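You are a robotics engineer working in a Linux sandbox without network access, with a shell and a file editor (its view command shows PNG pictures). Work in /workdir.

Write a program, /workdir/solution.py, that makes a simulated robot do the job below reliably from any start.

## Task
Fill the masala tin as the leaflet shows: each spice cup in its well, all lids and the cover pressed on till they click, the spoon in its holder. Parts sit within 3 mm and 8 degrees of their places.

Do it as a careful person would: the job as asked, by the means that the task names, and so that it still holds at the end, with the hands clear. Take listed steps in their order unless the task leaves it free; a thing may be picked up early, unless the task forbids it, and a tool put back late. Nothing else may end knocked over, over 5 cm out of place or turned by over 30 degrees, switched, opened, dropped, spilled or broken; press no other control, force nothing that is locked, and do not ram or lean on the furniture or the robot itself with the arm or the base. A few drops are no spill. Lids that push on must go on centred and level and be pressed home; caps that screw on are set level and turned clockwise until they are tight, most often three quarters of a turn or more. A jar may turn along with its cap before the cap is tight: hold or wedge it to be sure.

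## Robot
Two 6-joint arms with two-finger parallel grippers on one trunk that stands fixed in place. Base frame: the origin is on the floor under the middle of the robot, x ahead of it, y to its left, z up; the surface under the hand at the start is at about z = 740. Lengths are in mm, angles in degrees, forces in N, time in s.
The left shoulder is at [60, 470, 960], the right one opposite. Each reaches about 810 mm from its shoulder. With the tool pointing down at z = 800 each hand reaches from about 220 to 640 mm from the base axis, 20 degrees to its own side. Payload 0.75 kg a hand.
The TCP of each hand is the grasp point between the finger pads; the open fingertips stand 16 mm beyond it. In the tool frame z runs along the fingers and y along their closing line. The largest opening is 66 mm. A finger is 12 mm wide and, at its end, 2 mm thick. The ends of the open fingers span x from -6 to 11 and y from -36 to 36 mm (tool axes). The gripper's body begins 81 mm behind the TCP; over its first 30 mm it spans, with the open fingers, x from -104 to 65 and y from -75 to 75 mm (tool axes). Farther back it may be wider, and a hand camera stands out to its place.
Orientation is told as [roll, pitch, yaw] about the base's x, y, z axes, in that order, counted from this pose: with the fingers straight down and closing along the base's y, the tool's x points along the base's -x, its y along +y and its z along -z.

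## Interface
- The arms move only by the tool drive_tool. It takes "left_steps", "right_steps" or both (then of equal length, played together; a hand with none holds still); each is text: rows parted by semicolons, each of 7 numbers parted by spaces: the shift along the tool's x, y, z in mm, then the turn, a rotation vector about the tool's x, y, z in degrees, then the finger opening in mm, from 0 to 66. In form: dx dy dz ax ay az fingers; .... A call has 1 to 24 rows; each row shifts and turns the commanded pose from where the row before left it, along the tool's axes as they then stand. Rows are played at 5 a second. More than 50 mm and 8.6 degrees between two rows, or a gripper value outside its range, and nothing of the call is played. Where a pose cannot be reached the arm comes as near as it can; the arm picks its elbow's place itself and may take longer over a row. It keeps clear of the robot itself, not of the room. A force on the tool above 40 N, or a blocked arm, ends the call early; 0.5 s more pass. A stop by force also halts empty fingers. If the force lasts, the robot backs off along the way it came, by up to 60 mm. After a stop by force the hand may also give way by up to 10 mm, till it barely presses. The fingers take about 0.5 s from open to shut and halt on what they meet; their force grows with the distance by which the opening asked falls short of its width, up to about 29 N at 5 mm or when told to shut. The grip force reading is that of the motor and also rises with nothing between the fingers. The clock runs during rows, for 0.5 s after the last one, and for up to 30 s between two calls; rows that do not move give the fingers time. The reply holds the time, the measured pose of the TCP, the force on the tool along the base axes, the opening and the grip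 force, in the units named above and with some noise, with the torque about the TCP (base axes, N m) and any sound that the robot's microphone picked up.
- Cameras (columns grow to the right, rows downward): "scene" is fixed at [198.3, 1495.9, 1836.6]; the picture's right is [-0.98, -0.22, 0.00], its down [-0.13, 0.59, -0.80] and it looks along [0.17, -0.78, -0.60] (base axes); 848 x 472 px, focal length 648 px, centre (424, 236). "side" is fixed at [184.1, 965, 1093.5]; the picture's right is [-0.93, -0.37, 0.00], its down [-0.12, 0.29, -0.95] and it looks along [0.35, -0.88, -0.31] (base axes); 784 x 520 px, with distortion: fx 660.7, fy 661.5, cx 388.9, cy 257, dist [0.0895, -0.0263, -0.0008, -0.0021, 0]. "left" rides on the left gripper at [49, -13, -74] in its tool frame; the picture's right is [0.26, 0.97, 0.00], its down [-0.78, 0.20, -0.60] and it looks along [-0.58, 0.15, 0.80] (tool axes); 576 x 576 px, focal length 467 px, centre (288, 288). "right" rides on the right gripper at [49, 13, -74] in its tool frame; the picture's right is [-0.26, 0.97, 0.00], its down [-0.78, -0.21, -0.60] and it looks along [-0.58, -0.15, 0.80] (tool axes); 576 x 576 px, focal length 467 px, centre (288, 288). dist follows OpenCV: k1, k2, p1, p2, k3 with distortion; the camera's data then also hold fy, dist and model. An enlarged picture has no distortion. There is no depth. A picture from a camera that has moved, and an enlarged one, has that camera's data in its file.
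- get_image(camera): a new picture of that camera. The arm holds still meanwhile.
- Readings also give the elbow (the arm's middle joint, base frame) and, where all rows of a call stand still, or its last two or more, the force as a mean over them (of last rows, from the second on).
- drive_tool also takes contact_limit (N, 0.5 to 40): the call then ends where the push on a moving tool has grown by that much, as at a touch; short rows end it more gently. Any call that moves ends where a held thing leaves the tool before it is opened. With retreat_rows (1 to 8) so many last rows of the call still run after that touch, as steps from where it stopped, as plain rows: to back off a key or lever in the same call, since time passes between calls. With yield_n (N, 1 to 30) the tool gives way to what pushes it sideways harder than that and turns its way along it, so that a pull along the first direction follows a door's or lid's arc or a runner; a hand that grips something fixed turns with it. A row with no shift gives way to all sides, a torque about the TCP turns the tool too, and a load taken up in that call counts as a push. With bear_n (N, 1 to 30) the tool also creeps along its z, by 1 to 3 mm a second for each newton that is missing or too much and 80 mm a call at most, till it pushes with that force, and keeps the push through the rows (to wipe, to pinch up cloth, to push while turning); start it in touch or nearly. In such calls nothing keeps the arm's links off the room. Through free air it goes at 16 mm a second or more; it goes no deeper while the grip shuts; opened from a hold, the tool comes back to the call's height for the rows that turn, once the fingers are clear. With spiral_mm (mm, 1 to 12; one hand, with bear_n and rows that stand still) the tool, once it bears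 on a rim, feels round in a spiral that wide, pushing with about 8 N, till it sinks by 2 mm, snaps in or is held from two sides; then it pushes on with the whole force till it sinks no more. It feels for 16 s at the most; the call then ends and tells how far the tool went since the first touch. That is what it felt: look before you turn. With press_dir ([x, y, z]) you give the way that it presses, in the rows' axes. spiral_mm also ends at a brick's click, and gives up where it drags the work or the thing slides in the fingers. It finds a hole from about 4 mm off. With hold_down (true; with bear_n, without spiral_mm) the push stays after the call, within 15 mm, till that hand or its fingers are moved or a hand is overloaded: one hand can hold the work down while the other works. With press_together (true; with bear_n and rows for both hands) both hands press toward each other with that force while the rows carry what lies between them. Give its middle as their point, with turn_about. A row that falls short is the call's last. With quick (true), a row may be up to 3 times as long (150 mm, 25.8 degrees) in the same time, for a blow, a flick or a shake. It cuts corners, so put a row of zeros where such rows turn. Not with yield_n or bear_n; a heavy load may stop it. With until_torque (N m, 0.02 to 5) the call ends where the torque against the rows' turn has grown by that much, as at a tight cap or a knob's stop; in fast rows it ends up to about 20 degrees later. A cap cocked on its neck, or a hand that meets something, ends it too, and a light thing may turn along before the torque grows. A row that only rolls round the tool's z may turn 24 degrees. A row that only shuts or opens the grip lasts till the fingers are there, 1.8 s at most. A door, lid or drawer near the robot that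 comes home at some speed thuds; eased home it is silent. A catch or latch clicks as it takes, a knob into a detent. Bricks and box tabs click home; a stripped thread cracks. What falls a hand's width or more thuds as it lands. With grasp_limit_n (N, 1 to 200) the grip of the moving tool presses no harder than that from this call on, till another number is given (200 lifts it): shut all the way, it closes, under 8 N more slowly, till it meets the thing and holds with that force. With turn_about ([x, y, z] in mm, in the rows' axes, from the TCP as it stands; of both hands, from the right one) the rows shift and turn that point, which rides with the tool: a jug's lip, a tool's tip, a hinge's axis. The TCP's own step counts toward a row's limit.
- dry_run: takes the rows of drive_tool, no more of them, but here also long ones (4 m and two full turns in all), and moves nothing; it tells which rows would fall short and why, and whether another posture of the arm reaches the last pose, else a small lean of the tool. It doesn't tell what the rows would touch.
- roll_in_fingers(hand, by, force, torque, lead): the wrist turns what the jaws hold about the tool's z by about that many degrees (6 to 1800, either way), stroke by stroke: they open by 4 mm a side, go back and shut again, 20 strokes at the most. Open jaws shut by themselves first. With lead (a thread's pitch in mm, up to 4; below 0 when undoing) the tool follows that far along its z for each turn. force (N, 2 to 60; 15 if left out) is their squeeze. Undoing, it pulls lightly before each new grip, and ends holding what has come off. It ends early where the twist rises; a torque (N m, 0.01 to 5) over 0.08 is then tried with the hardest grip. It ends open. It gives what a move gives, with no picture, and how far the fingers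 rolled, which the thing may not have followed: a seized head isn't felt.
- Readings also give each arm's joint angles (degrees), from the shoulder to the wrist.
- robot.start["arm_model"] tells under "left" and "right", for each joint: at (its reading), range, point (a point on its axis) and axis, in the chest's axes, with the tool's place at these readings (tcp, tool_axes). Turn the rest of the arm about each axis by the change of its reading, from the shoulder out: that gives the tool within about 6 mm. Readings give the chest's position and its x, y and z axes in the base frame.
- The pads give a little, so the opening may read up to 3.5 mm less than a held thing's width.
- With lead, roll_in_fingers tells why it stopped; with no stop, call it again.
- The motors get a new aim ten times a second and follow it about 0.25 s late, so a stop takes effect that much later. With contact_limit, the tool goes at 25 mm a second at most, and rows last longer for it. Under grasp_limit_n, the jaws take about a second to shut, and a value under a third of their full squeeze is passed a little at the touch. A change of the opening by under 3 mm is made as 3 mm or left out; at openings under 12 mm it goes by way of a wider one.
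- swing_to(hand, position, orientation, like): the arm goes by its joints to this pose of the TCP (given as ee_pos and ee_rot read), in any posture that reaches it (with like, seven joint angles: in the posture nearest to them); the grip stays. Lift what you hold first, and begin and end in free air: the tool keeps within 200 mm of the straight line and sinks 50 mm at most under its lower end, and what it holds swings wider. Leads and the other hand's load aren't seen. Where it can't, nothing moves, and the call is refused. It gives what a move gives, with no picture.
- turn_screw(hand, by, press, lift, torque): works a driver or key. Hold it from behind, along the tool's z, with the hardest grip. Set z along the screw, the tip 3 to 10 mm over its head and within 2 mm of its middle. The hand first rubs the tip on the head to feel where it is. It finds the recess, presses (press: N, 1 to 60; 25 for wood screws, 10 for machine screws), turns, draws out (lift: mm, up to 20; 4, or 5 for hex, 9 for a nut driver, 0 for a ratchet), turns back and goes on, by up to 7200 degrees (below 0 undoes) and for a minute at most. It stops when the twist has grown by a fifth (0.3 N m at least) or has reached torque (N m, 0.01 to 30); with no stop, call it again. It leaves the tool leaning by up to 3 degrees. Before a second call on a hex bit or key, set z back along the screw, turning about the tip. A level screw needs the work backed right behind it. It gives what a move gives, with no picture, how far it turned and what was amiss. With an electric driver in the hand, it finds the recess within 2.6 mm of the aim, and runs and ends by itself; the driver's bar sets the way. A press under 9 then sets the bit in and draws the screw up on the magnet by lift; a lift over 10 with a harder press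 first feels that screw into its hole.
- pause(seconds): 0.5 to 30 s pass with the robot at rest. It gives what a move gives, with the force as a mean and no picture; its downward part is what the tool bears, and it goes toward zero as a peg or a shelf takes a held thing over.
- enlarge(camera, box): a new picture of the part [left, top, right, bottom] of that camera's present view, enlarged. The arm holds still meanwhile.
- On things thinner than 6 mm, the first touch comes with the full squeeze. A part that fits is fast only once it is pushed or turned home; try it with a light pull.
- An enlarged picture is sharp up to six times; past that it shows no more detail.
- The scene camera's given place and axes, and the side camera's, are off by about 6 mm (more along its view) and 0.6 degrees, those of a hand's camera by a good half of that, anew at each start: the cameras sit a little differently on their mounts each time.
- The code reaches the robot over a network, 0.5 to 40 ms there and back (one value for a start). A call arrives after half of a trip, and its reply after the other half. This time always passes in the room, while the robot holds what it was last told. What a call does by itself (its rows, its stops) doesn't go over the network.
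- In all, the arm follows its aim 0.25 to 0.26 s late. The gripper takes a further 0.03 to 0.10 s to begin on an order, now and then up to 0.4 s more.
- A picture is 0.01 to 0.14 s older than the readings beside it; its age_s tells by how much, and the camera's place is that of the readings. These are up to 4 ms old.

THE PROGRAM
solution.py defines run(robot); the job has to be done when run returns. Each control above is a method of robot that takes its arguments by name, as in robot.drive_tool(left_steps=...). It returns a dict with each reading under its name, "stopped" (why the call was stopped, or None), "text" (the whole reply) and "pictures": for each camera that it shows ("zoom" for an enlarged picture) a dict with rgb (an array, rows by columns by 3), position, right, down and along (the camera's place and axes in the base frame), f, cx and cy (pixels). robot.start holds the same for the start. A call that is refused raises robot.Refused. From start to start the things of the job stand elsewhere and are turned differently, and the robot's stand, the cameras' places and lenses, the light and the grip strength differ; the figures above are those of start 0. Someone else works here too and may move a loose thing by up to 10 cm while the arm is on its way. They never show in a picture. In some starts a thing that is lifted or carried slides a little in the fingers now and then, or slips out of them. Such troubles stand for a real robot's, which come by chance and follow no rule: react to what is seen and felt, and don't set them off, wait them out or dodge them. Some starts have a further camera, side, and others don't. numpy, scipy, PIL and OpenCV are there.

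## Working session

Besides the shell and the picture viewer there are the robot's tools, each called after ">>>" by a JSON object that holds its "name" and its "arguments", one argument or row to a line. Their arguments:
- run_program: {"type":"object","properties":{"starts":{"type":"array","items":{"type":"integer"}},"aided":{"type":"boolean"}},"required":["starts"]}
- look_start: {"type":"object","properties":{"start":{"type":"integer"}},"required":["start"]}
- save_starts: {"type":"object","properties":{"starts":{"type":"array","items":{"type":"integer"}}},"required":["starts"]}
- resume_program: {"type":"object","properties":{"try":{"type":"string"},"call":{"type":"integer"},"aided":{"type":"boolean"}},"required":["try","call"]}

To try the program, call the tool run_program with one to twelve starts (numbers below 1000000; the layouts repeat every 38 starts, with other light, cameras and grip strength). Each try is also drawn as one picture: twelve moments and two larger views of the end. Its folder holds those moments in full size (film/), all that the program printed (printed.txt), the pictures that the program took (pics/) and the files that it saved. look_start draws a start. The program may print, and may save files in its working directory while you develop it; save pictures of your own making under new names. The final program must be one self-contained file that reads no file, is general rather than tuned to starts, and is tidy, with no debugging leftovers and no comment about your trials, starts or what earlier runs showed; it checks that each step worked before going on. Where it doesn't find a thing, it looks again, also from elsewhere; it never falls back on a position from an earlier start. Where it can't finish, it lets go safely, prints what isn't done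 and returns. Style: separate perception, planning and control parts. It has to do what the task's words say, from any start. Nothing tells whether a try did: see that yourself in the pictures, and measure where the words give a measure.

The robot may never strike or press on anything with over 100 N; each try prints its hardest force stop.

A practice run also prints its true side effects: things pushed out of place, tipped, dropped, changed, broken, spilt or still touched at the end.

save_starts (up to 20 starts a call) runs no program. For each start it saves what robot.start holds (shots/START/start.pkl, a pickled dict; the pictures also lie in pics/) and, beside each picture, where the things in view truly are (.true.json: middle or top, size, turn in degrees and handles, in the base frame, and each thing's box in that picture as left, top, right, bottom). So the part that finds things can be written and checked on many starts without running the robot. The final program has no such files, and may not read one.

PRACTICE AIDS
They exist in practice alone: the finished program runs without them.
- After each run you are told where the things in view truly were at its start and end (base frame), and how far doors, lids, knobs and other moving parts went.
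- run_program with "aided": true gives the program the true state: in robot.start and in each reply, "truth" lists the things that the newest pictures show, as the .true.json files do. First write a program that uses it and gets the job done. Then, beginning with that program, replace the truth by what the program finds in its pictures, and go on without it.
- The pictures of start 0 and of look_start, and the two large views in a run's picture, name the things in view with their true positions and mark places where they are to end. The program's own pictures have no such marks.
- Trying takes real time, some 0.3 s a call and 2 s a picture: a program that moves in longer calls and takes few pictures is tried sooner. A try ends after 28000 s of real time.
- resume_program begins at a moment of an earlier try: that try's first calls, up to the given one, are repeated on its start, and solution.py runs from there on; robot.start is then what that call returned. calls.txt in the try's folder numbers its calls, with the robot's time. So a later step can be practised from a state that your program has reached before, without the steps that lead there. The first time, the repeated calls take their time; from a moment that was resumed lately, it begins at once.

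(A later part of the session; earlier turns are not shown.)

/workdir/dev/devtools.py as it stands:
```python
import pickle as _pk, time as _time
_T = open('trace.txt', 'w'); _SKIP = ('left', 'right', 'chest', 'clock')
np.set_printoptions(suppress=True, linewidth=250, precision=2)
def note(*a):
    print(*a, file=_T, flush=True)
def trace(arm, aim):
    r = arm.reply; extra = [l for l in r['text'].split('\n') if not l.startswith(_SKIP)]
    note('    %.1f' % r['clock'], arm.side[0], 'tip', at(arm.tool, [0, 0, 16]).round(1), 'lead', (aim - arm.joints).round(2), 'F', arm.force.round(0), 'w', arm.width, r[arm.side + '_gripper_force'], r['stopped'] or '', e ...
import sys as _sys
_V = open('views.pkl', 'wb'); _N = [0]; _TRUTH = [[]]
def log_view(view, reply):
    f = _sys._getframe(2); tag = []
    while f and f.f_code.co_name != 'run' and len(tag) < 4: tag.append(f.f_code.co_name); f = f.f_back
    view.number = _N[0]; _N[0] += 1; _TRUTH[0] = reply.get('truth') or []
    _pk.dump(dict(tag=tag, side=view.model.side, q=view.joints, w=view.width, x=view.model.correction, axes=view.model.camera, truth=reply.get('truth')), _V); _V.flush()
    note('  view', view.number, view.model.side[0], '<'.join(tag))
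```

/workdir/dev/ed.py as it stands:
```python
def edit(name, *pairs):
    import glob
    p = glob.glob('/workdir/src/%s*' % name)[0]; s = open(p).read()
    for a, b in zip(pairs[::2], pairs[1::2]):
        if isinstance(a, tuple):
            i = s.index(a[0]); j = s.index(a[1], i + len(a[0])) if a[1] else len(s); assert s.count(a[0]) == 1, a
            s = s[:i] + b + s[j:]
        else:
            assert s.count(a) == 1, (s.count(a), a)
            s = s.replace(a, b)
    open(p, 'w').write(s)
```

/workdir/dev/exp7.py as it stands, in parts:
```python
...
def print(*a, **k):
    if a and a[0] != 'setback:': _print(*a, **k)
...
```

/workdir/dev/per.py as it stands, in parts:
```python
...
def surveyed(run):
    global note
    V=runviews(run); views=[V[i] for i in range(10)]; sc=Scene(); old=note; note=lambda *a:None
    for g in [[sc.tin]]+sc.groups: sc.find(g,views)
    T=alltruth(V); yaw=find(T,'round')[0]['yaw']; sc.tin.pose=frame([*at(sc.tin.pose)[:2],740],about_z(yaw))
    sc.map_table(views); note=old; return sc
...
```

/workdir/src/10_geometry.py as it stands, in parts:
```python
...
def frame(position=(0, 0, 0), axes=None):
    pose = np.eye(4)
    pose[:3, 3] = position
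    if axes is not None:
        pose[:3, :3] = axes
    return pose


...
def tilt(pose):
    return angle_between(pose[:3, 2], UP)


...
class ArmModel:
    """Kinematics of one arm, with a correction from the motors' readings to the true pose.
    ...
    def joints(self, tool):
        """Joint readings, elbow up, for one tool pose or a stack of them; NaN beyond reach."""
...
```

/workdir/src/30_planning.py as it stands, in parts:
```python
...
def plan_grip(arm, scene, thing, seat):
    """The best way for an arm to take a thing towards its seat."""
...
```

View /workdir/dev/v/z.png

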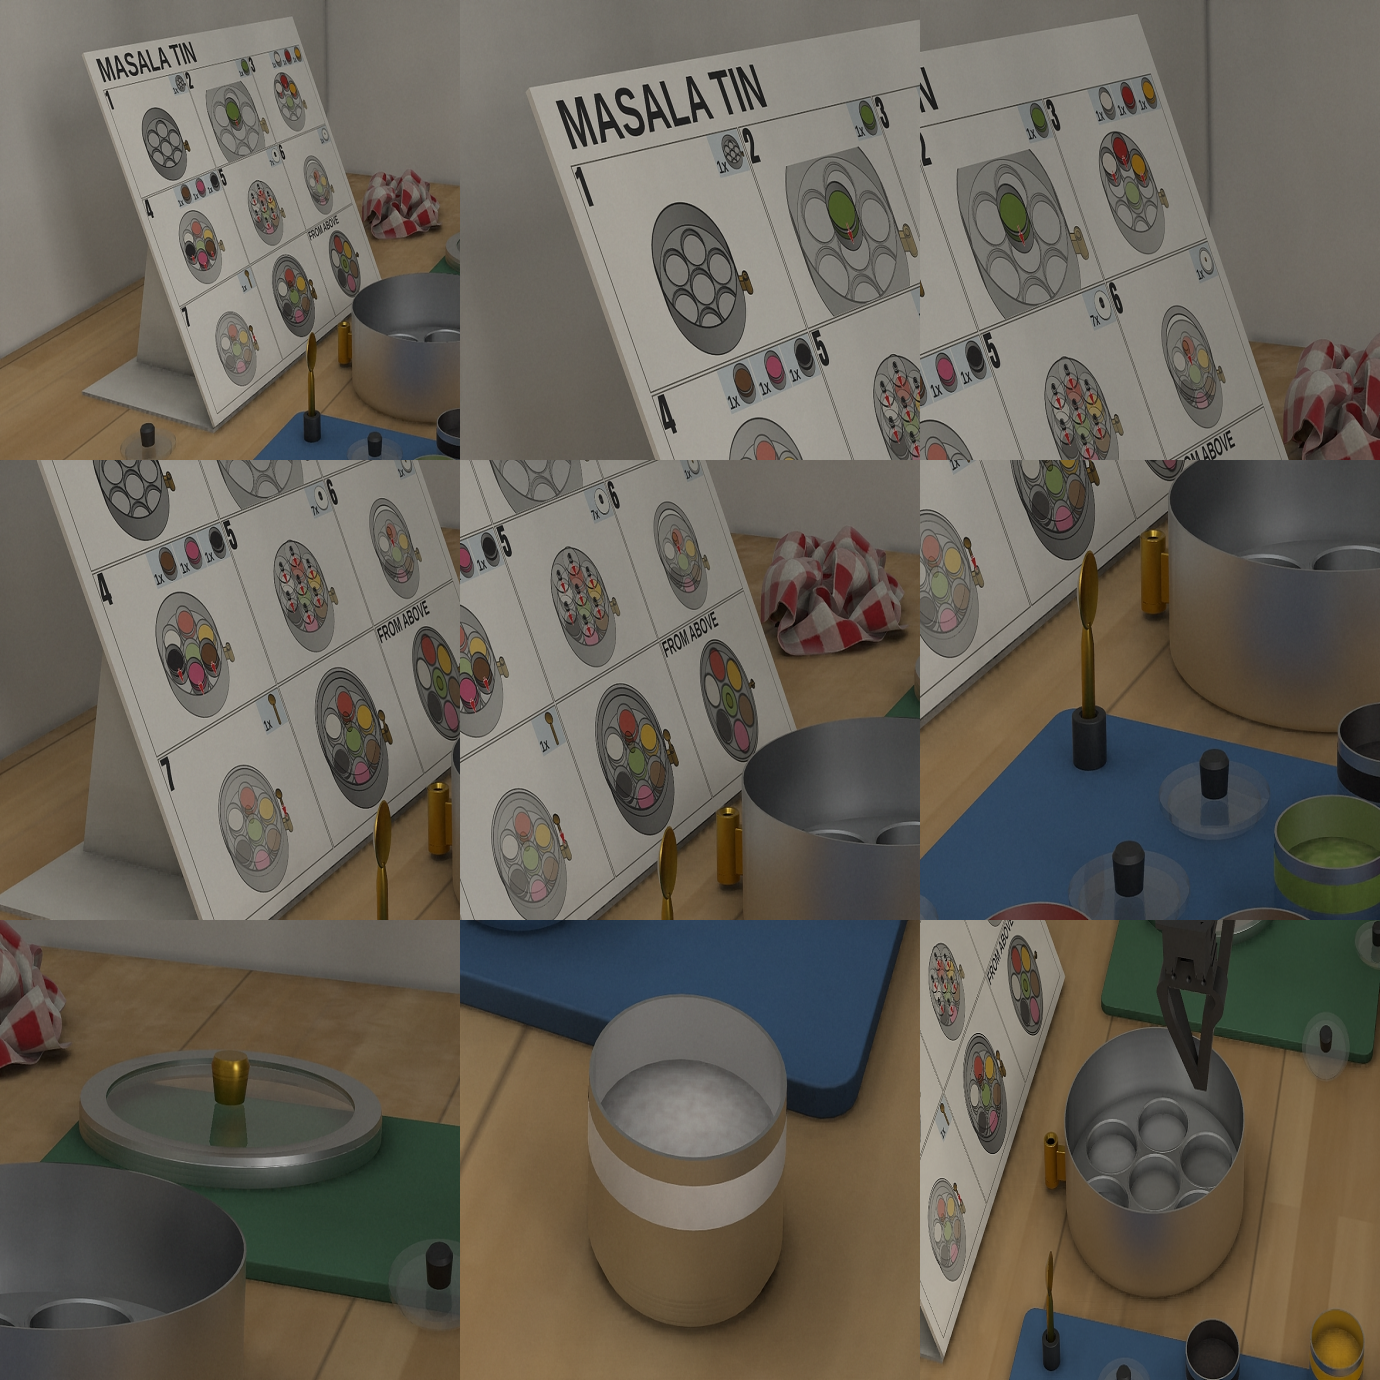

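```bash
cd /workdir/dev; cat exp7.py; python - <<'E'
from ed import edit
edit('50', "        return distance < 3 and (angle if isinstance(thing, Spoon) else tilt(inside)) < 6\n",
"        return (distance < 5 and angle < 6) if isinstance(thing, Spoon) else (distance < 3 and tilt(inside) < 6)\n")
E
python - <<'E'
from per import *
import per,types
sc=surveyed('027_start130')
arm=types.SimpleNamespace(model=ArmModel('left'),joints=np.array([17,-14,104,0,105,0.]))
lid=sc.lids[0]
for r in (720,728,734,740,746,750,754,758):
    lid.pose=frame([60+r,470,749]); p=plan_grip(arm,sc,lid,frame([350,30,783]))
    print(r,round(p.cost,1),p.hold[:2],p.direct,arm.model.joints(p.tool).round())
E
```

```text
_travel = Job.travel; _seen = set(); _rng = []
_P = {Cup: 0, Lid: 0, Cover: 0, Spoon: 1}
def _drop_travel(self, arm, joints, opening=None):
    if not _rng: _rng.append(np.random.default_rng(int(abs(arm.robot.start['left_ee_pos'][0]) * 10)))
    rng = _rng[0]; thing = arm.load
    if thing and thing not in _seen:
        _seen.add(thing)
        if rng.random() < _P[type(thing)]:
            path = route(arm.model, self.scene, arm.joints, joints, self.spheres(arm), True)
            n = rng.integers(2, max(len(path), 3)); arm.follow(path[:n - 1])
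            try: arm.follow(path[n - 1:n + 2], 66)
            except Setback: pass
            note('DROPPED', thing.name, at(arm.tool @ arm.held))
            raise Setback('TEST DROP ' + thing.name)
    _travel(self, arm, joints, opening)
Job.travel = _drop_travel
_print = print
def print(*a, **k):
    if a and a[0] != 'setback:': _print(*a, **k)
def run(robot):
    global tilt
    job = Job(robot); job.survey(); sc = job.scene
    try:
        cup = sc.cups[0]; old = HOLDS[Cup]; seat = job.tin.seat(cup, 0); _tilt = tilt
        for leans in ((-48, -44, 44, 48), (-136, -132, -128, -124, -120, 120, 124, 128, 132, 136)):
            HOLDS[Cup] = [old[1]._replace(leans=leans)]
            arm = job.arms[0]
            job.seek(cup) if cup.state == FALLEN else job.inspect(arm, cup)
            job.grip(arm, cup, job.tin.pose @ seat); job.plan = job.plan._replace(direct=False); job.lift(arm)
            tilt = lambda p: 180 - _tilt(p)
            job.lay_aside(arm); tilt = _tilt
    except Setback as s: print('setup', s)
    HOLDS[Cup] = old; tilt = _tilt
    try: job.install(cup, 0)
    except Setback as s: print('cup', s)
    job.install(sc.cover); sits = job.sits
    for k in range(3):
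        _seen.clear(); job.missed.clear(); job.tin.contents.pop(sc.spoon, None)
        job.sits = lambda *a: sits(*a) and sc.spoon in _seen
        try: job.install(sc.spoon)
        except Setback as s: print('spoon', k, s); break
720 2.7 (10.8, 8) True [   3.   67.   45.  -23.   27. -148.]
728 4.8 (10.8, 8) True [  2.  68.  45. -17.  20.  21.]
734 9.7 (-18.5, -24) False [ -6.  67.  49.  44.  25. -58.]
740 10.0 (-18.5, -24) False [ -4.  67.  49.  35.  21. -44.]
746 10.5 (-18.5, -24) False [  2.  67.  48. -19.  18.  24.]
750 10.8 (-18.5, -24) False [-0. 68. 46. -0. 18. -0.]
754 inf (10.8, 8) True [-0. 80. 20. -0. 32. -0.]
758 inf (10.8, 8) True [-0. nan nan nan nan nan]
```

```bash
cd /workdir && ls && wc -l src/*.py && cat build.sh && ls dev && ls tries | tail -5 2>/dev/null
```

```text
__pycache__
build.sh
dev
pics
runs
shots
solution.py
src
start0
  198 src/10_geometry.py
  318 src/20_perception.py
  260 src/22_shapes.py
   54 src/24_calibration.py
  151 src/26_scene.py
  282 src/30_planning.py
  153 src/40_control.py
  450 src/50_job.py
 1866 total
#!/bin/sh
cd /workdir
if [ "$1" = final ]; then cat src/*.py | grep -v '# DEV$' > solution.py; else cat src/*.py dev/devtools.py $1 > solution.py; fi
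python -m py_compile solution.py && wc -l solution.py
calib1.pkl
calib1.py
calib2.py
calib3.py
cups.pkl
devtools.py
drift.py
ed.py
exp2.py
exp3.py
exp4.py
exp5.py
exp6.py
exp7.py
exp_common.py
id1.py
id2.py
kin.py
lib.py
lids.pkl
per.py
retry.py
scene10.pkl
scene11.pkl
scene12.pkl
scene21.pkl
scene24.pkl
scene25.pkl
scene28.pkl
scene3.pkl
scene34.pkl
scene36.pkl
scene4.pkl
scene5.pkl
scene8.pkl
src_v1
stats.py
story.py
t.py
t2.py
t3.py
tin1.py
tinC.pkl
tints.pkl
vls: cannot access 'tries': No such file or directory
```

```bash
cd /workdir && cat src/30_planning.py src/50_job.py
```

```text
# =============================================================================
# Planning
# =============================================================================

TRAVEL_HEIGHT = TABLE + 100  # above all things of the job
FINGERTIPS = np.array([2.5, 0.0, 16.0])
HALF_WIDTH = 725.0  # of the room that the hands may use
BULGES = np.array([(0, 55, -104, 40), (0, -55, -104, 40), (45, 15, -88, 30), (45, -15, -88, 30), (-84, 0, -112, 32),
                   (0, 0, -200, 45)])


class Hold(NamedTuple):
    """The fingers close across a thing's axis, and the hand leans about their closing line."""
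    height: float  # of the grip, from the thing's origin
    bite: float  # how far the fingertips reach past the grip
    width: float  # the opening as it reads while the thing is held
    opening: float  # on the way to the grip
    release: float  # the opening that lets go
    squeeze: float  # N
    leans: tuple = tuple(range(-48, 49, 4))  # off the thing's axis
    sides: tuple = (0,)  # turns about the thing's axis


class Seating(NamedTuple):
    entry: float  # how far the thing sinks from the mouth of its seat
    drop: float  # how far above its seat it is let go
    press: float  # N at the most, until it clicks


class Plan(NamedTuple):
    cost: float
    tool: np.ndarray  # the tool's pose at the grip
    held: np.ndarray  # the thing's pose in the tool's axes
    hold: Hold
    direct: bool  # or else by way of a free spot on the table, to be gripped anew there


# The first hold of each kind is the usual one; the others are for what has fallen or lies far away.
ALL_ROUND = tuple(range(-164, 165, 4))
HOLDS = {Cup: [Hold(-5, 6, 53, 66, 58, 14), Hold(-18, 6, 53, 66, 66, 14, ALL_ROUND)],
         Lid: [Hold(10.8, 8, 13.5, 40, 26, 200), Hold(-1, 4, 55, 66, 66, 14, ALL_ROUND),
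               Hold(-18.5, -24, 47, 66, 66, 14, (-52, -48, 48, 52))],
         Cover: [Hold(16, 13, 23, 50, 45, 200)],
         Spoon: [Hold(0.7, 8, 4, 34, 24, 200, tuple(range(-48, 9, 4)), (0, 180)),
                 Hold(0, 3, 19.5, 40, 30, 200, tuple(range(-136, 137, 4)), (90, 270))]}
SEATINGS = {Cup: Seating(12, 2, 0), Lid: Seating(6, 0, 28), Cover: Seating(13, 1, 32), Spoon: Seating(28, 4, 0)}
DETOUR = 4.0  # the cost of a second grip
HOPELESS = 36.0


def hand_spheres(opening):
    """The hand as spheres in the tool's axes: x, y, z and radius."""
    finger = [(2.5 + side * (4 + flare * h), opening / 2 + 1 + back * h, 16 - h, 1)
              for h in (0, 5, 10, 18, 26, 34, 42) for side in (-1, 1) for flare, back in ((0.33, 0), (0.2, 0.47))]
    half = np.array(finger + [(0, opening / 2 + 16, -60, 30), (0, 20, -104, 40)])
    return np.vstack([half, half * [1, -1, 1, 1], BULGES, (-50, 0, -112, 32), (0, 0, -150, 58), (0, 0, -190, 58)])


def spheres_at(tools, spheres):
    return np.swapaxes(tools[..., :3, :3] @ spheres[:, :3].T + tools[..., :3, 3:], -1, -2)


def clearance(beside, over):
    """Distance from a block, given how far a point is beside it and over it."""
    return np.hypot(np.maximum(beside, 0), np.maximum(over, 0)) + np.minimum(np.maximum(beside, over), 0)


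def crowding(columns, tools, opening):
    """0 where the hand is well clear of the table and of some columns, and the more the nearer it comes."""
    spheres = hand_spheres(opening)
    x, y, z = np.moveaxis(spheres_at(tools, spheres), -1, 0)
    clear = z - TABLE - 2
    for column_x, column_y, inner, outer, top in columns:
        if x.min() - 160 < column_x < x.max() + 160 and y.min() - 160 < column_y < y.max() + 160:
            out = np.hypot(x - column_x, y - column_y)
            within = np.hypot(tools[..., 0, 3:] - column_x, tools[..., 1, 3:] - column_y) < inner
            beside = np.where(within, np.maximum(out - outer - 20, inner - out), out - outer)
            clear = np.minimum(clear, clearance(beside, z - top))
    least = np.min(clear - spheres[:, 3], -1)
    return (np.maximum(6 - least, 0) / 4) ** 2 + np.maximum(14 - least, 0) / 40


def strain(model, tools):
    """How near tool poses come to the joints' limits, to dead points, to the robot and to the unseen room beside it.

    It is 0 when at ease, and infinite when beyond.
    """
    q = model.joints(tools)
    room = np.minimum(q - [-60, -60, 22, -130, 16, -168], [110, 68, 165, 130, 123, 168] - q) / [5, 5, 16, 60, 25, 15]
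    points = spheres_at(tools, BULGES)
    body = np.minimum(clearance(points[..., 0] - 220, points[..., 2] - 832),
                      clearance(model.distance(points) - 110, points[..., 2] - 915))
    around = np.minimum((body - BULGES[:, 3] - 5) / 20, (HALF_WIDTH - np.abs(points[..., 1]) - BULGES[:, 3]) / 60)
    room = np.concatenate([room, around.min(-1, keepdims=True)], -1)
    return np.where(np.all(room > 0, -1), np.sum(np.clip(1 - room, 0, 1) ** 2, -1), np.inf)


def effort(model, tools, joints):
    """The largest turn of a joint on the way to tool poses, in right angles."""
    return np.nan_to_num(np.abs(model.joints(tools) - joints), nan=1e3).max(-1) / 90


def awkwardness(arm, columns, tools, opening):
    """The cost of working at tool poses and of coming down to them."""
    model, above = arm.model, shifted(tools, UP * 90)
    costs = strain(model, tools) + strain(model, above) + 0.1 * effort(model, tools, arm.joints)
    costs[effort(model, tools, model.joints(above)) > 0.7] = np.inf
    within = np.isfinite(costs)
    if within.any():
        costs[within] += crowding(columns, tools[within], opening)
    return costs


class Grips:
    """All the grips of one hold on a thing, as poses of the tool in the thing's axes."""

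    def __init__(self, thing, hold=None):
        self.thing, self.hold = thing, hold or HOLDS[type(thing)][0]
        self.round = not isinstance(thing, Spoon)
        self.leans, sides = np.array(list(itertools.product(self.hold.leans, self.hold.sides))).T
        pads = frame(UP * self.hold.bite - FINGERTIPS)
        self.tools = np.array([frame(UP * self.hold.height, about_z(side) @ about_y(lean) @ FINGERS_DOWN) @ pads
                               for lean, side in zip(self.leans, sides)])
        if self.round:
            self.costs = (self.leans / np.where(self.leans > 0, 40, 30)) ** 2
        else:
            self.costs = (self.leans / 50) ** 2 + (self.leans < -30)

    def picking(self, arm, scene):
        """For each grip: its cost where the thing lies, and the tool's pose. Shutting fingers turn the spoon."""
        spins = np.arange(0, 360, 6) if self.round else np.arange(-36, 37, 4)
        tools = (self.thing.pose @ spun(spins))[:, None] @ self.tools
        costs = awkwardness(arm, scene.columns(but=[self.thing]), tools, self.hold.opening)
        costs += (2 * tools[..., 2, 1]) ** 4 + (0 if self.round else (spins[:, None] / 36) ** 2)
        return costs.min(0), tools[costs.argmin(0), np.arange(len(self.tools))]

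    def placing(self, arm, scene, seat, held=None):
        """For each grip, or for the way the thing is held: the cost at a seat, and the turn on it."""
        spins = np.arange(-180, 180, 4 if self.round else 2)
        seats = shifted(seat, UP * SEATINGS[type(self.thing)].drop) @ spun(spins)
        tools = seats[:, None] @ (self.tools if held is None else inverse(held)[None])
        costs = awkwardness(arm, scene.columns(but=[self.thing, *scene.under(seat)]), tools, self.hold.release)
        if self.round:  # from the outer side the camera sees more of the tin
            costs -= tools[..., :2, 0] @ (at(seat) - at(scene.tin.pose))[:2].clip(-62, 62) / 400
        else:
            costs += np.minimum((spins / 2.5) ** 2, 7 + np.abs(spins) / 90)[:, None]
        return costs.min(0) + (self.costs if held is None else 0), spins[costs.argmin(0)]


def plan_grip(arm, scene, thing, seat):
    """The best way for an arm to take a thing towards its seat."""
    plans = []
    for rank, hold in enumerate(HOLDS[type(thing)]):
        grips = Grips(thing, hold)
        picking, tools = grips.picking(arm, scene)
        ways = {}
        if rank == 0 or not grips.round:
            ways[True] = placing = grips.placing(arm, scene, seat)[0]
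        detour = (1 if grips.round else 3) * DETOUR + rank + min(placing.min(), 5)
        ways[False] = detour + np.maximum(np.abs(grips.leans) - 40, 0) / 20
        for direct, onwards in ways.items():
            i = np.argmin(picking + onwards)
            plans.append(Plan(picking[i] + onwards[i], tools[i], inverse(grips.tools[i]), hold, direct))
        if plans[0].cost < DETOUR:
            break
    return min(plans, key=lambda plan: plan.cost)


def approach(thing, plan):
    """The tool's pose over a grip, with the fingertips just clear of the thing."""
    closing = plan.tool[:3, 1]
    way = unit(UP - closing[2] * closing)
    top = np.max((at(thing.pose, thing.body) - at(thing.pose, UP * plan.hold.height)) @ way)
    return shifted(plan.tool, way * (top + plan.hold.bite + 10))


def share_out(arms, scene, lids, seats):
    """For each seat the lid that suits it best, all in all."""
    costs = np.full((len(seats), len(lids)), 1e3)
    for arm in arms:
        picking = np.array([Grips(lid).picking(arm, scene)[0] for lid in lids])
        placing = np.array([Grips(Lid()).placing(arm, scene, seat)[0] for seat in seats])
        costs = np.minimum(costs, np.min(placing[:, None] + picking, -1))
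    note('lid costs', costs.round(1))  # DEV
    return {seat: lids[lid] for seat, lid in zip(*linear_sum_assignment(costs))}


def viewpoints(model, target, distances, pixel=(288, 200), focal=467.0):
    """Tool poses from which the hand's camera has a point at a pixel, and their lines of sight."""
    ray = model.mount[:3, :3] @ unit(np.r_[np.subtract(pixel, 288), focal])
    angles = list(itertools.product(range(-48, 49, 8), range(-24, 25, 12), range(0, 360, 15)))
    turns = np.tile(frame(target), (len(angles), 1, 1))
    turns[:, :3, :3] = Rotation.from_euler('yxz', angles, degrees=True).as_matrix() @ FINGERS_DOWN
    tools = np.vstack([turns @ frame(-at(model.mount) - ray * distance) for distance in distances])
    tools = tools[np.isfinite(strain(model, tools))]
    return tools, tools[:, :3, :3] @ ray


def seat_in_view(model, tool, mouth):
    """The tool pose, moved towards its camera's side until that sees a seat's mouth."""
    tools = [shifted(tool, towards(heading(tool[:3, 0])) * shift) for shift in range(0, 121, 10)]
    rays = [unit(at(inverse(tool @ model.mount), mouth)) for tool in tools]
    return min(zip(tools, rays), key=lambda pair: strain(model, pair[0]) / 10 + max(-pair[1][1], 0.38))[0]


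def lift_needed(scene, tools, spheres):
    """By how much tool poses have to be raised for the hand and its load to pass over everything."""
    x, y, z = np.moveaxis(spheres_at(tools, spheres), -1, 0)
    needed = np.full(z.shape, TRAVEL_HEIGHT)
    for column_x, column_y, _, outer, top in scene.easel[scene.easel[:, 0] < x.max() + 100]:
        near = np.hypot(x - column_x, y - column_y) < outer + spheres[:, 3] + 10
        needed[near] = np.maximum(needed[near], top + 10)
    return np.max(needed + spheres[:, 3] - z, -1).clip(0)


def route(model, scene, start, goal, spheres, loaded):
    """Joint positions from one place to another: high enough, and without tipping a load more than need be."""
    parts = np.linspace(0, 1, int(np.abs(goal - start).max() / 2) + 3)
    tools = np.array([model.tool(start + (goal - start) * t) for t in parts])
    if loaded:
        ups = np.outer(1 - parts, tools[0, 2, :3]) + np.outer(parts, tools[-1, 2, :3])
        tools = np.array([frame(at(tool, -UP * model.HAND), swing(tool[:3, :3] @ up, UP) @ tool[:3, :3])
                          for tool, up in zip(tools, ups)]) @ frame(UP * model.HAND)
    tools[:, 2, 3] += lift_needed(scene, tools, spheres)
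    tools = np.array([model.tool(start), *tools, model.tool(goal)])
    joints = model.joints(tools)
    usable = np.isfinite(joints).all(1)
    tools, joints = tools[usable], np.clip(joints[usable], model.LOWEST + 1.5, model.HIGHEST - 1.5)
    rows = np.cumsum([0] + [max(distance / 36, angle / 7.5) for distance, angle in map(gap, tools, tools[1:])])
    count = int(rows[-1]) + 1
    marks = np.r_[0.4, np.arange(1, count), count - 0.3, count] / count * rows[-1]
    return np.array([np.interp(marks, rows, column) for column in joints.T]).T


def better_place_for_tin(models, scene):
    """The spot, with a clear straight way to it, where the arms reach the tin best; None if it may stay."""
    here = at(scene.tin.pose)
    spots = np.vstack([here, GRID[::2, ::2][norm(GRID[::2, ::2, :2] - here[:2], axis=-1) < 300] + UP * TABLE])
    ways = here + np.linspace(0, 1, 16)[:, None, None] * (spots - here)
    holder = at(scene.tin.pose, Tin.holder) - here
    along = [scene.tin, *scene.tin.contents]
    room = np.minimum(scene.room_at(ways, but=along) - Tin.radius, scene.room_at(ways + holder, but=along) - 8)
    free = (spots[:, 0] > scene.edge + Tin.radius) & (room[-1] > 10) & np.all(room >= np.minimum(room[0] - 2, 10), 0)
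    left, right = (model.distance(spots) for model in models)
    costs = np.hypot(np.maximum(left - 500, 0), np.maximum(right - 540, 0)) + 0.02 * norm(spots - here, axis=1)
    best = np.argmin(np.where(free, costs, np.inf))
    note('tin place', here, spots[best], costs[0], costs[best], left[best], right[best])  # DEV
    return spots[best] if free[best] and costs[0] > costs[best] + 25 else None


def drag_poses(arm, scene, spot):
    """Cost, start and end of a stroke in which the narrow fingers pull the tin to a spot by its inner wall."""
    tin = scene.tin
    stroke = frame(at(tin.pose), about_z(heading(spot - at(tin.pose))))
    hands = [(abs(lean) / 15, about_z(side) @ about_y(lean) @ FINGERS_DOWN)
             for lean in range(-20, 21, 5) for side in (0, 180)]
    starts = np.array([stroke @ frame([72, 0, 48], axes) @ frame(-FINGERTIPS) for _, axes in hands])
    ends = shifted(starts, spot - at(tin.pose) + 14 * stroke[:3, 0])
    costs = [cost for cost, _ in hands] + awkwardness(arm, scene.columns(), starts, 14) + strain(arm.model, ends)
    i = np.argmin(costs)
    return costs[i], starts[i], ends[i]


def laying_pose(arm, scene):
    """The tool pose that sets an arm's load on the bare table, as upright as can be or, the spoon, as flat."""
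    thing = arm.load
    hands = np.array([frame(axes=about_z(angle) @ about_y(lean) @ FINGERS_DOWN)
                      for angle in range(0, 360, 20) for lean in range(-52, 53, 4)])
    bodies = spheres_at(hands @ arm.held, thing.body)
    hands[:, :3, 3] = -np.c_[bodies[..., :2].mean(1), bodies[..., 2].min(1) - 2]
    tilts = np.abs([tilt(pose) - 90 * isinstance(thing, Spoon) for pose in hands @ arm.held])
    spots = GRID[::16, ::16].reshape(-1, 3) + UP * TABLE
    room = np.minimum(scene.room_at(spots, but=[thing]), spots[:, 0] - scene.edge) - thing.radius
    costs = np.abs(arm.model.distance(spots) - 400) / 200 + np.maximum(60 - room, 0) / 40
    options = [(np.inf, None)]
    for i in [i for i in np.argsort(costs) if room[i] > 18][:50]:
< truncated lines 277-409 >
...find_holder(arm)
        self.search([self.tin], [])
        self.scene.holder_known = False
        raise Setback('the tin had been moved')

    def find_holder(self, arm):
        places = at(self.tin.pose, 160 * towards([0, 120, 240, 60, 180, 300]) + UP * 36)
        for place in itertools.takewhile(lambda _: not self.scene.holder_known, places):
            self.scene.track_tin(self.look_at(arm, place, (280, 330)))
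        if not self.scene.holder_known:
            raise Setback('the spoon holder was not found')

    def calibrate(self, arm, rolls):
        """Views the tin with the hand rolled several ways, to learn where hand and camera truly are."""
        for roll in rolls:
            before = self.tin.pose
            view = self.look_at(arm, at(before, UP * 40), (230, 280, 330), roll=roll)
            seen = self.scene.track_tin(view, Tin.spread)
            if seen and seen.share > 0.3:
                self.stand += apart(seen.pose, before) > 25
                self.calibration.add(view, seen, self.stand)
                self.refit([view], self.tin.pose)

    def refit(self, views, tin):
        """Solves the calibration anew, and sets the tin where the first of the views then shows it."""
        relative = inverse(views[0].pose) @ tin
        self.calibration.solve()
        for view in views:
            view.place()
        self.tin.move(level(views[0].pose @ relative))

    def survey(self):
        left, right = self.arms
        views = self.sweep(right, SURVEY[::-1]) + self.sweep(left, SURVEY)
        for model in self.models:
            own = [view for view in views if view.model is model]
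            model.camera_gains *= white_balance(own)
            self.calibration.add_fingers(own)
        self.search([self.tin], views)
        for view in sorted(views, key=lambda view: -apart(view.pose, self.tin.pose)):
            seen = next(filter(None, (self.tin.sight(view, spot) for spot in self.tin.spots(view))), None)
            if seen:
                self.calibration.add(view, seen, self.stand)
                self.refit([view, *views], seen.pose)
        self.calibrate(self.nearest_arm(at(self.tin.pose)), (-100, 0, 100))
        for view in views:
            view.place()
        for group in self.scene.groups:
            self.search(group, views)
        self.scene.map_table(views)
        self.bring_tin_near()
        for arm in (right, left):
            self.calibrate(arm, (-140, -70, 0, 70, 140))
        self.find_holder(left)

    # ---- Handling

    def bring_tin_near(self):
        """Slides the tin to where both hands reach into it."""
        spot = better_place_for_tin(self.models, self.scene)
        if spot is None or any(isinstance(thing, Lid) for thing in self.tin.contents):
            return
        arm = min(self.arms, key=lambda arm: drag_poses(arm, self.scene, spot)[0])
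        cost, start, end = drag_poses(arm, self.scene, spot)
        if not np.isfinite(cost):
            return
        before = self.tin.pose
        self.travel_over(arm, start, 66)
        arm.line(shifted(start, UP * 28))
        if not self.scene.track_tin(arm.look()) or apart(before, self.tin.pose) > 8:
            self.find_tin(arm)
            return self.bring_tin_near()
        arm.fingers(14)
        arm.line(start)
        arm.line(end, step=8, free=False)
        self.tin.move(shifted(self.tin.pose, spot - at(before)))
        self.stand += 1
        arm.line(blend(end, start, 12 / apart(end, start)))
        self.scene.holder_known = False
        self.find_tin(arm)

    def grip(self, arm, thing, seat):
        self.plan = plan = plan_grip(arm, self.scene, thing, seat)
        note('pick', thing.name, arm.side, round(plan.cost, 2), arm.model.joints(plan.tool), 'lean', round(np.degrees(np.arctan2(plan.held[0, 2], -plan.held[2, 2]))), plan.hold[:2], plan.direct, 'at', at(thing.pose), round(tilt(thing.pose)))  # DEV
        if plan.cost > HOPELESS:
            self.miss(thing, 'there is no way to grip the %s')
        ahead, tool = inverse(thing.pose) @ [approach(thing, plan), plan.tool]
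        arm.anchor()
        self.travel_over(arm, thing.pose @ ahead, plan.hold.opening)
        arm.line(thing.pose @ ahead)
        spread = (3.5, 3.5, 3.5, 3, 3, 0) if thing.state == FALLEN else (2.5, 2.5, 2, 2, 2, 0)
        seen = fit(thing.outline_under_hand, [arm.look()], thing.pose, spread)
        note('  before grip', round(seen.support, 2), round(seen.share, 2), at(seen.pose) - at(thing.pose), round(tilt(seen.pose), 1))  # DEV
        if not seen.good(0.32, 0.2):
            self.miss(thing, 'the %s is no longer under the hand')
        thing.pose = seen.pose
        arm.settle(thing.pose @ ahead, within=(1.5, 1.5, 4))
        arm.line(thing.pose @ tool, step=6, free=thing.state != FALLEN)
        arm.settle(thing.pose @ tool, within=(1.3, 1.3, 1.3), tries=3)
        arm.fingers(0, grasp_limit_n=plan.hold.squeeze)
        arm.load, arm.held = thing, plan.held
        self.check_width(arm)

    def miss(self, thing, trouble):
        """A thing that is missed twice may not stand as it seems to."""
        if thing in self.missed:
            thing.state = FALLEN
        self.missed.add(thing)
        raise Setback(trouble % thing.name)

    def lift(self, arm):
        arm.load.state = CARRIED if self.plan.direct else FALLEN
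        self.pressed.discard(arm.load)
        arm.rise(25, step=6, free=False)
        arm.rise(25)
        self.check_load(arm)

    def gripping(self, arm):
        width = self.plan.hold.width
        return abs(arm.width - width) < 2.5 + width / 15

    def check_width(self, arm):
        if not self.gripping(arm):
            raise Setback('the fingers do not hold the %s' % arm.load.name)

    def check_load(self, arm):
        """Sees how the load lies in the fingers; gives the view."""
        self.check_width(arm)
        view = arm.look()
        held = pose_in_hand(arm.load, view, arm.held)
        if held is not None:
            arm.held = held
        arm.load.pose = arm.tool @ arm.held
        return self.look_past_load(arm, view)

    def hover(self, arm, seat, height):
        """Holds the load at a height over its seat, by what the camera shows of both."""
        for _ in range(6):
            hidden = arm.load.state == LOWERED and isinstance(arm.load, Spoon)  # its end merges with the holder
            before, view = self.tin.pose, self.look_past_load(arm, arm.look()) if hidden else self.check_load(arm)
            arm.load.state = LOWERED
            if lay_over(self.tin.outline, view, before)[-1] > 0.08:
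                if not self.scene.track_tin(view) or apart(before, self.tin.pose) > 12 or not self.scene.holder_known:
                    raise Setback('the tin is not where it was')
            goal = self.tin.pose @ shifted(seat, UP * height) @ inverse(arm.held)
            foot = at(arm.held, -UP * arm.load.below)
            off = at(goal, foot) - at(arm.tool, foot)
            note('  hover', height, off, round(gap(goal, arm.tool)[1], 1))  # DEV
            if norm(off) > 6:
                if norm(off[:2]) > 8:
                    arm.line(shifted(goal, UP * max(-off[2], 0)))
                arm.line(goal, step=10)
                continue
            arm.settle(goal, foot, (0.8, 0.8, 2.5))
            if norm(off) < 3:
                return
        raise Setback('the %s does not come to rest over its seat' % arm.load.name)

    def set_down(self, arm, seat):
        thing = arm.load
        entry, drop, _ = SEATINGS[type(thing)]
        cost, spin = Grips(thing, self.plan.hold).placing(arm, self.scene, self.tin.pose @ seat, arm.held)
        note('place', thing.name, cost, spin)  # DEV
        if not self.plan.direct or cost[0] > self.plan.cost + 3 * DETOUR:
            self.lay_aside(arm)
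            raise Setback('the %s needs another grip' % thing.name)
        seat = seat @ spun(spin)[0]
        mouth = at(self.tin.pose @ seat, UP * (entry - thing.below))
        over = self.over(arm, self.tin.pose @ seat @ inverse(arm.held))
        spoon, sunk = isinstance(thing, Spoon), drop + min(4.5, 0.55 * entry)
        for outwards in (0, 2.5, -2.5, 0) if spoon else (0, 0, 0, 0):
            self.travel_over(arm, seat_in_view(arm.model, over, mouth) if spoon else over)
            thing.state = ARRIVED
            aim = shifted(seat, (outwards, 0, 0))
            self.hover(arm, aim, entry + 5)
            goal = self.tin.pose @ shifted(aim, UP * drop) @ inverse(arm.held)
            arm.clicked = False
            arm.line(goal, step=3, free=False)
            note('  lowered', at(arm.tool @ arm.held) - at(goal @ arm.held), arm.force)  # DEV
            self.check_load(arm)
            inside = inverse(self.tin.pose @ seat) @ thing.pose
            note('  sunk', at(inside), round(tilt(inside), 1))  # DEV
            if arm.clicked or (inside[2, 3] < sunk and norm(inside[:2, 3]) < 6 and tilt(inside) < 5):
                return
            arm.rise(entry + 5, step=6, free=False)
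        if spoon:  # anything else can be let go and looked at
            raise Setback('the spoon does not go into its holder')

    def press_home(self, arm):
        """Presses the load until it clicks. One that stays silent twice had clicked before."""
        thing = arm.load
        arm.press(SEATINGS[type(thing)].press, at(arm.held))
        home = arm.clicked or thing in self.pressed
        self.pressed.add(thing)
        return home

    def let_go(self, arm):
        arm.load.pose = arm.tool @ arm.held
        arm.load = arm.held = None
        arm.fingers(self.plan.hold.release)
        arm.rise(30, step=8)

    def lay_aside(self, arm):
        goal = laying_pose(arm, self.scene)
        if goal is None:
            raise Setback('there is no room to lay the %s down' % arm.load.name)
        note('lay', at(goal @ arm.held), round(tilt(goal @ arm.held)))  # DEV
        arm.load.state = FALLEN
        self.travel_over(arm, goal)
        self.check_load(arm)
        lowest = at(goal @ arm.held, arm.load.body)[:, 2].min()
        arm.line(shifted(goal, UP * (TABLE + 1 - lowest)), step=8, free=False)
        self.let_go(arm)

    def sits(self, thing, seat, view):
        """Tells whether a thing that has just been located in a view sits in its seat."""
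        if apart(thing.pose, self.tin.pose @ seat) > 15:
            return False
        pose = thing.pose
        if not self.scene.track_tin(view):
            raise Setback('the tin is not where it was')
        thing.pose, inside = pose, inverse(self.tin.pose) @ pose
        off, sight = at(pose - self.tin.pose @ seat, -UP * thing.below), unit(at(pose - view.pose))
        distance, angle = norm(off - 0.6 * (off @ sight) * sight), gap(inside, seat)[1]  # depth is judged less well
        note('confirm', thing.name, at(inside) - at(seat), round(tilt(inside), 1), round(angle, 1))  # DEV
        return (distance < 5 and angle < 6) if isinstance(thing, Spoon) else (distance < 3 and tilt(inside) < 6)

    def choose_arm(self, thing, seat):
        """The better arm to bring a thing to its seat, and its joints at the grip."""
        plans = {arm: plan_grip(arm, self.scene, thing, self.tin.pose @ seat) for arm in self.arms}
        arm = min(plans, key=lambda arm: plans[arm].cost)
        if np.isfinite(plans[arm].cost):
            return arm, arm.model.joints(plans[arm].tool)
        return self.nearest_arm(at(thing.pose)), None

    def fetch(self, thing, seat):
        """Brings a thing to its seat, unless it sits there; it is still held if it has to be pressed."""
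        if thing.state == FALLEN:
            sits = self.sits(thing, seat, self.seek(thing))
            arm, _ = self.choose_arm(thing, seat)
        else:
            self.bring_tin_near()
            arm, joints = self.choose_arm(thing, seat)
            sits = self.sits(thing, seat, self.inspect(arm, thing, joints))
        if not sits or SEATINGS[type(thing)].press:
            self.grip(arm, thing, self.tin.pose @ seat)
        arm.clicked = False
        if not sits:
            self.lift(arm)
            self.set_down(arm, seat)

    def try_to_install(self, thing, seat):
        contents = self.tin.contents
        if thing not in contents:
            if self.at_work.load:
                self.find_tin(self.at_work)
                self.set_down(self.at_work, seat)
            else:
                self.fetch(thing, seat)
            home = not SEATINGS[type(thing)].press or self.press_home(self.at_work)
            thing.state = SEATED
            if self.at_work.load:
                self.let_go(self.at_work)
            if not home:
                raise Setback('the %s did not click' % thing.name)
            contents[thing], thing.pose = seat, self.tin.pose @ seat
        if not self.sits(thing, seat, self.inspect(self.at_work, thing)):
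            del contents[thing]
            raise Setback('the %s is not home' % thing.name)
        contents[thing] = frame([*at(inverse(self.tin.pose) @ thing.pose)[:2], seat[2, 3]])

    def recover(self):
        """Opens fingers that have lost their load."""
        arm = self.at_work
        if arm.load and not self.gripping(arm):
            arm.load.state = FALLEN
            self.let_go(arm)

    def persist(self, step, *arguments, tries=9):
        """Repeats a step until it works."""
        for left in reversed(range(tries)):
            try:
                self.recover()
                return step(*arguments)
            except Setback as setback:
                note('SETBACK', setback)  # DEV
                print('setback:', setback)  # DEV
                if not left:
                    raise

    def install(self, thing, well=0):
        note('=====', thing.name, well)  # DEV
        self.persist(self.try_to_install, thing, self.tin.seat(thing, well))

    def fill(self):
        scene = self.scene
        self.persist(self.survey, tries=2)
        for well, cup in scene.cups.items():
            self.install(cup, well)
        self.persist(self.bring_tin_near)
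        seats = [self.tin.pose @ self.tin.seat(Lid(), well) for well in range(len(Tin.wells))]
        lids = share_out(self.arms, scene, scene.lids, seats)
        for well in scene.cups:
            self.install(lids[well], well)
        self.install(scene.cover)
        self.install(scene.spoon)

    def withdraw(self):
        if self.at_work.load:
            self.lay_aside(self.at_work)
        self.travel(self.at_work, REST, 66)

    def undone(self):
        return [thing.name for group in self.scene.groups for thing in group if thing not in self.tin.contents]


def run(robot):
    job = Job(robot)
    for step in (job.fill, lambda: job.persist(job.withdraw)):
        try:
            step()
        except (Setback, robot.Refused) as trouble:
            print('Giving up:', trouble)
    print('Not done: ' + ', '.join(job.undone()) if job.undone() else 'The tin is filled and closed.')
```

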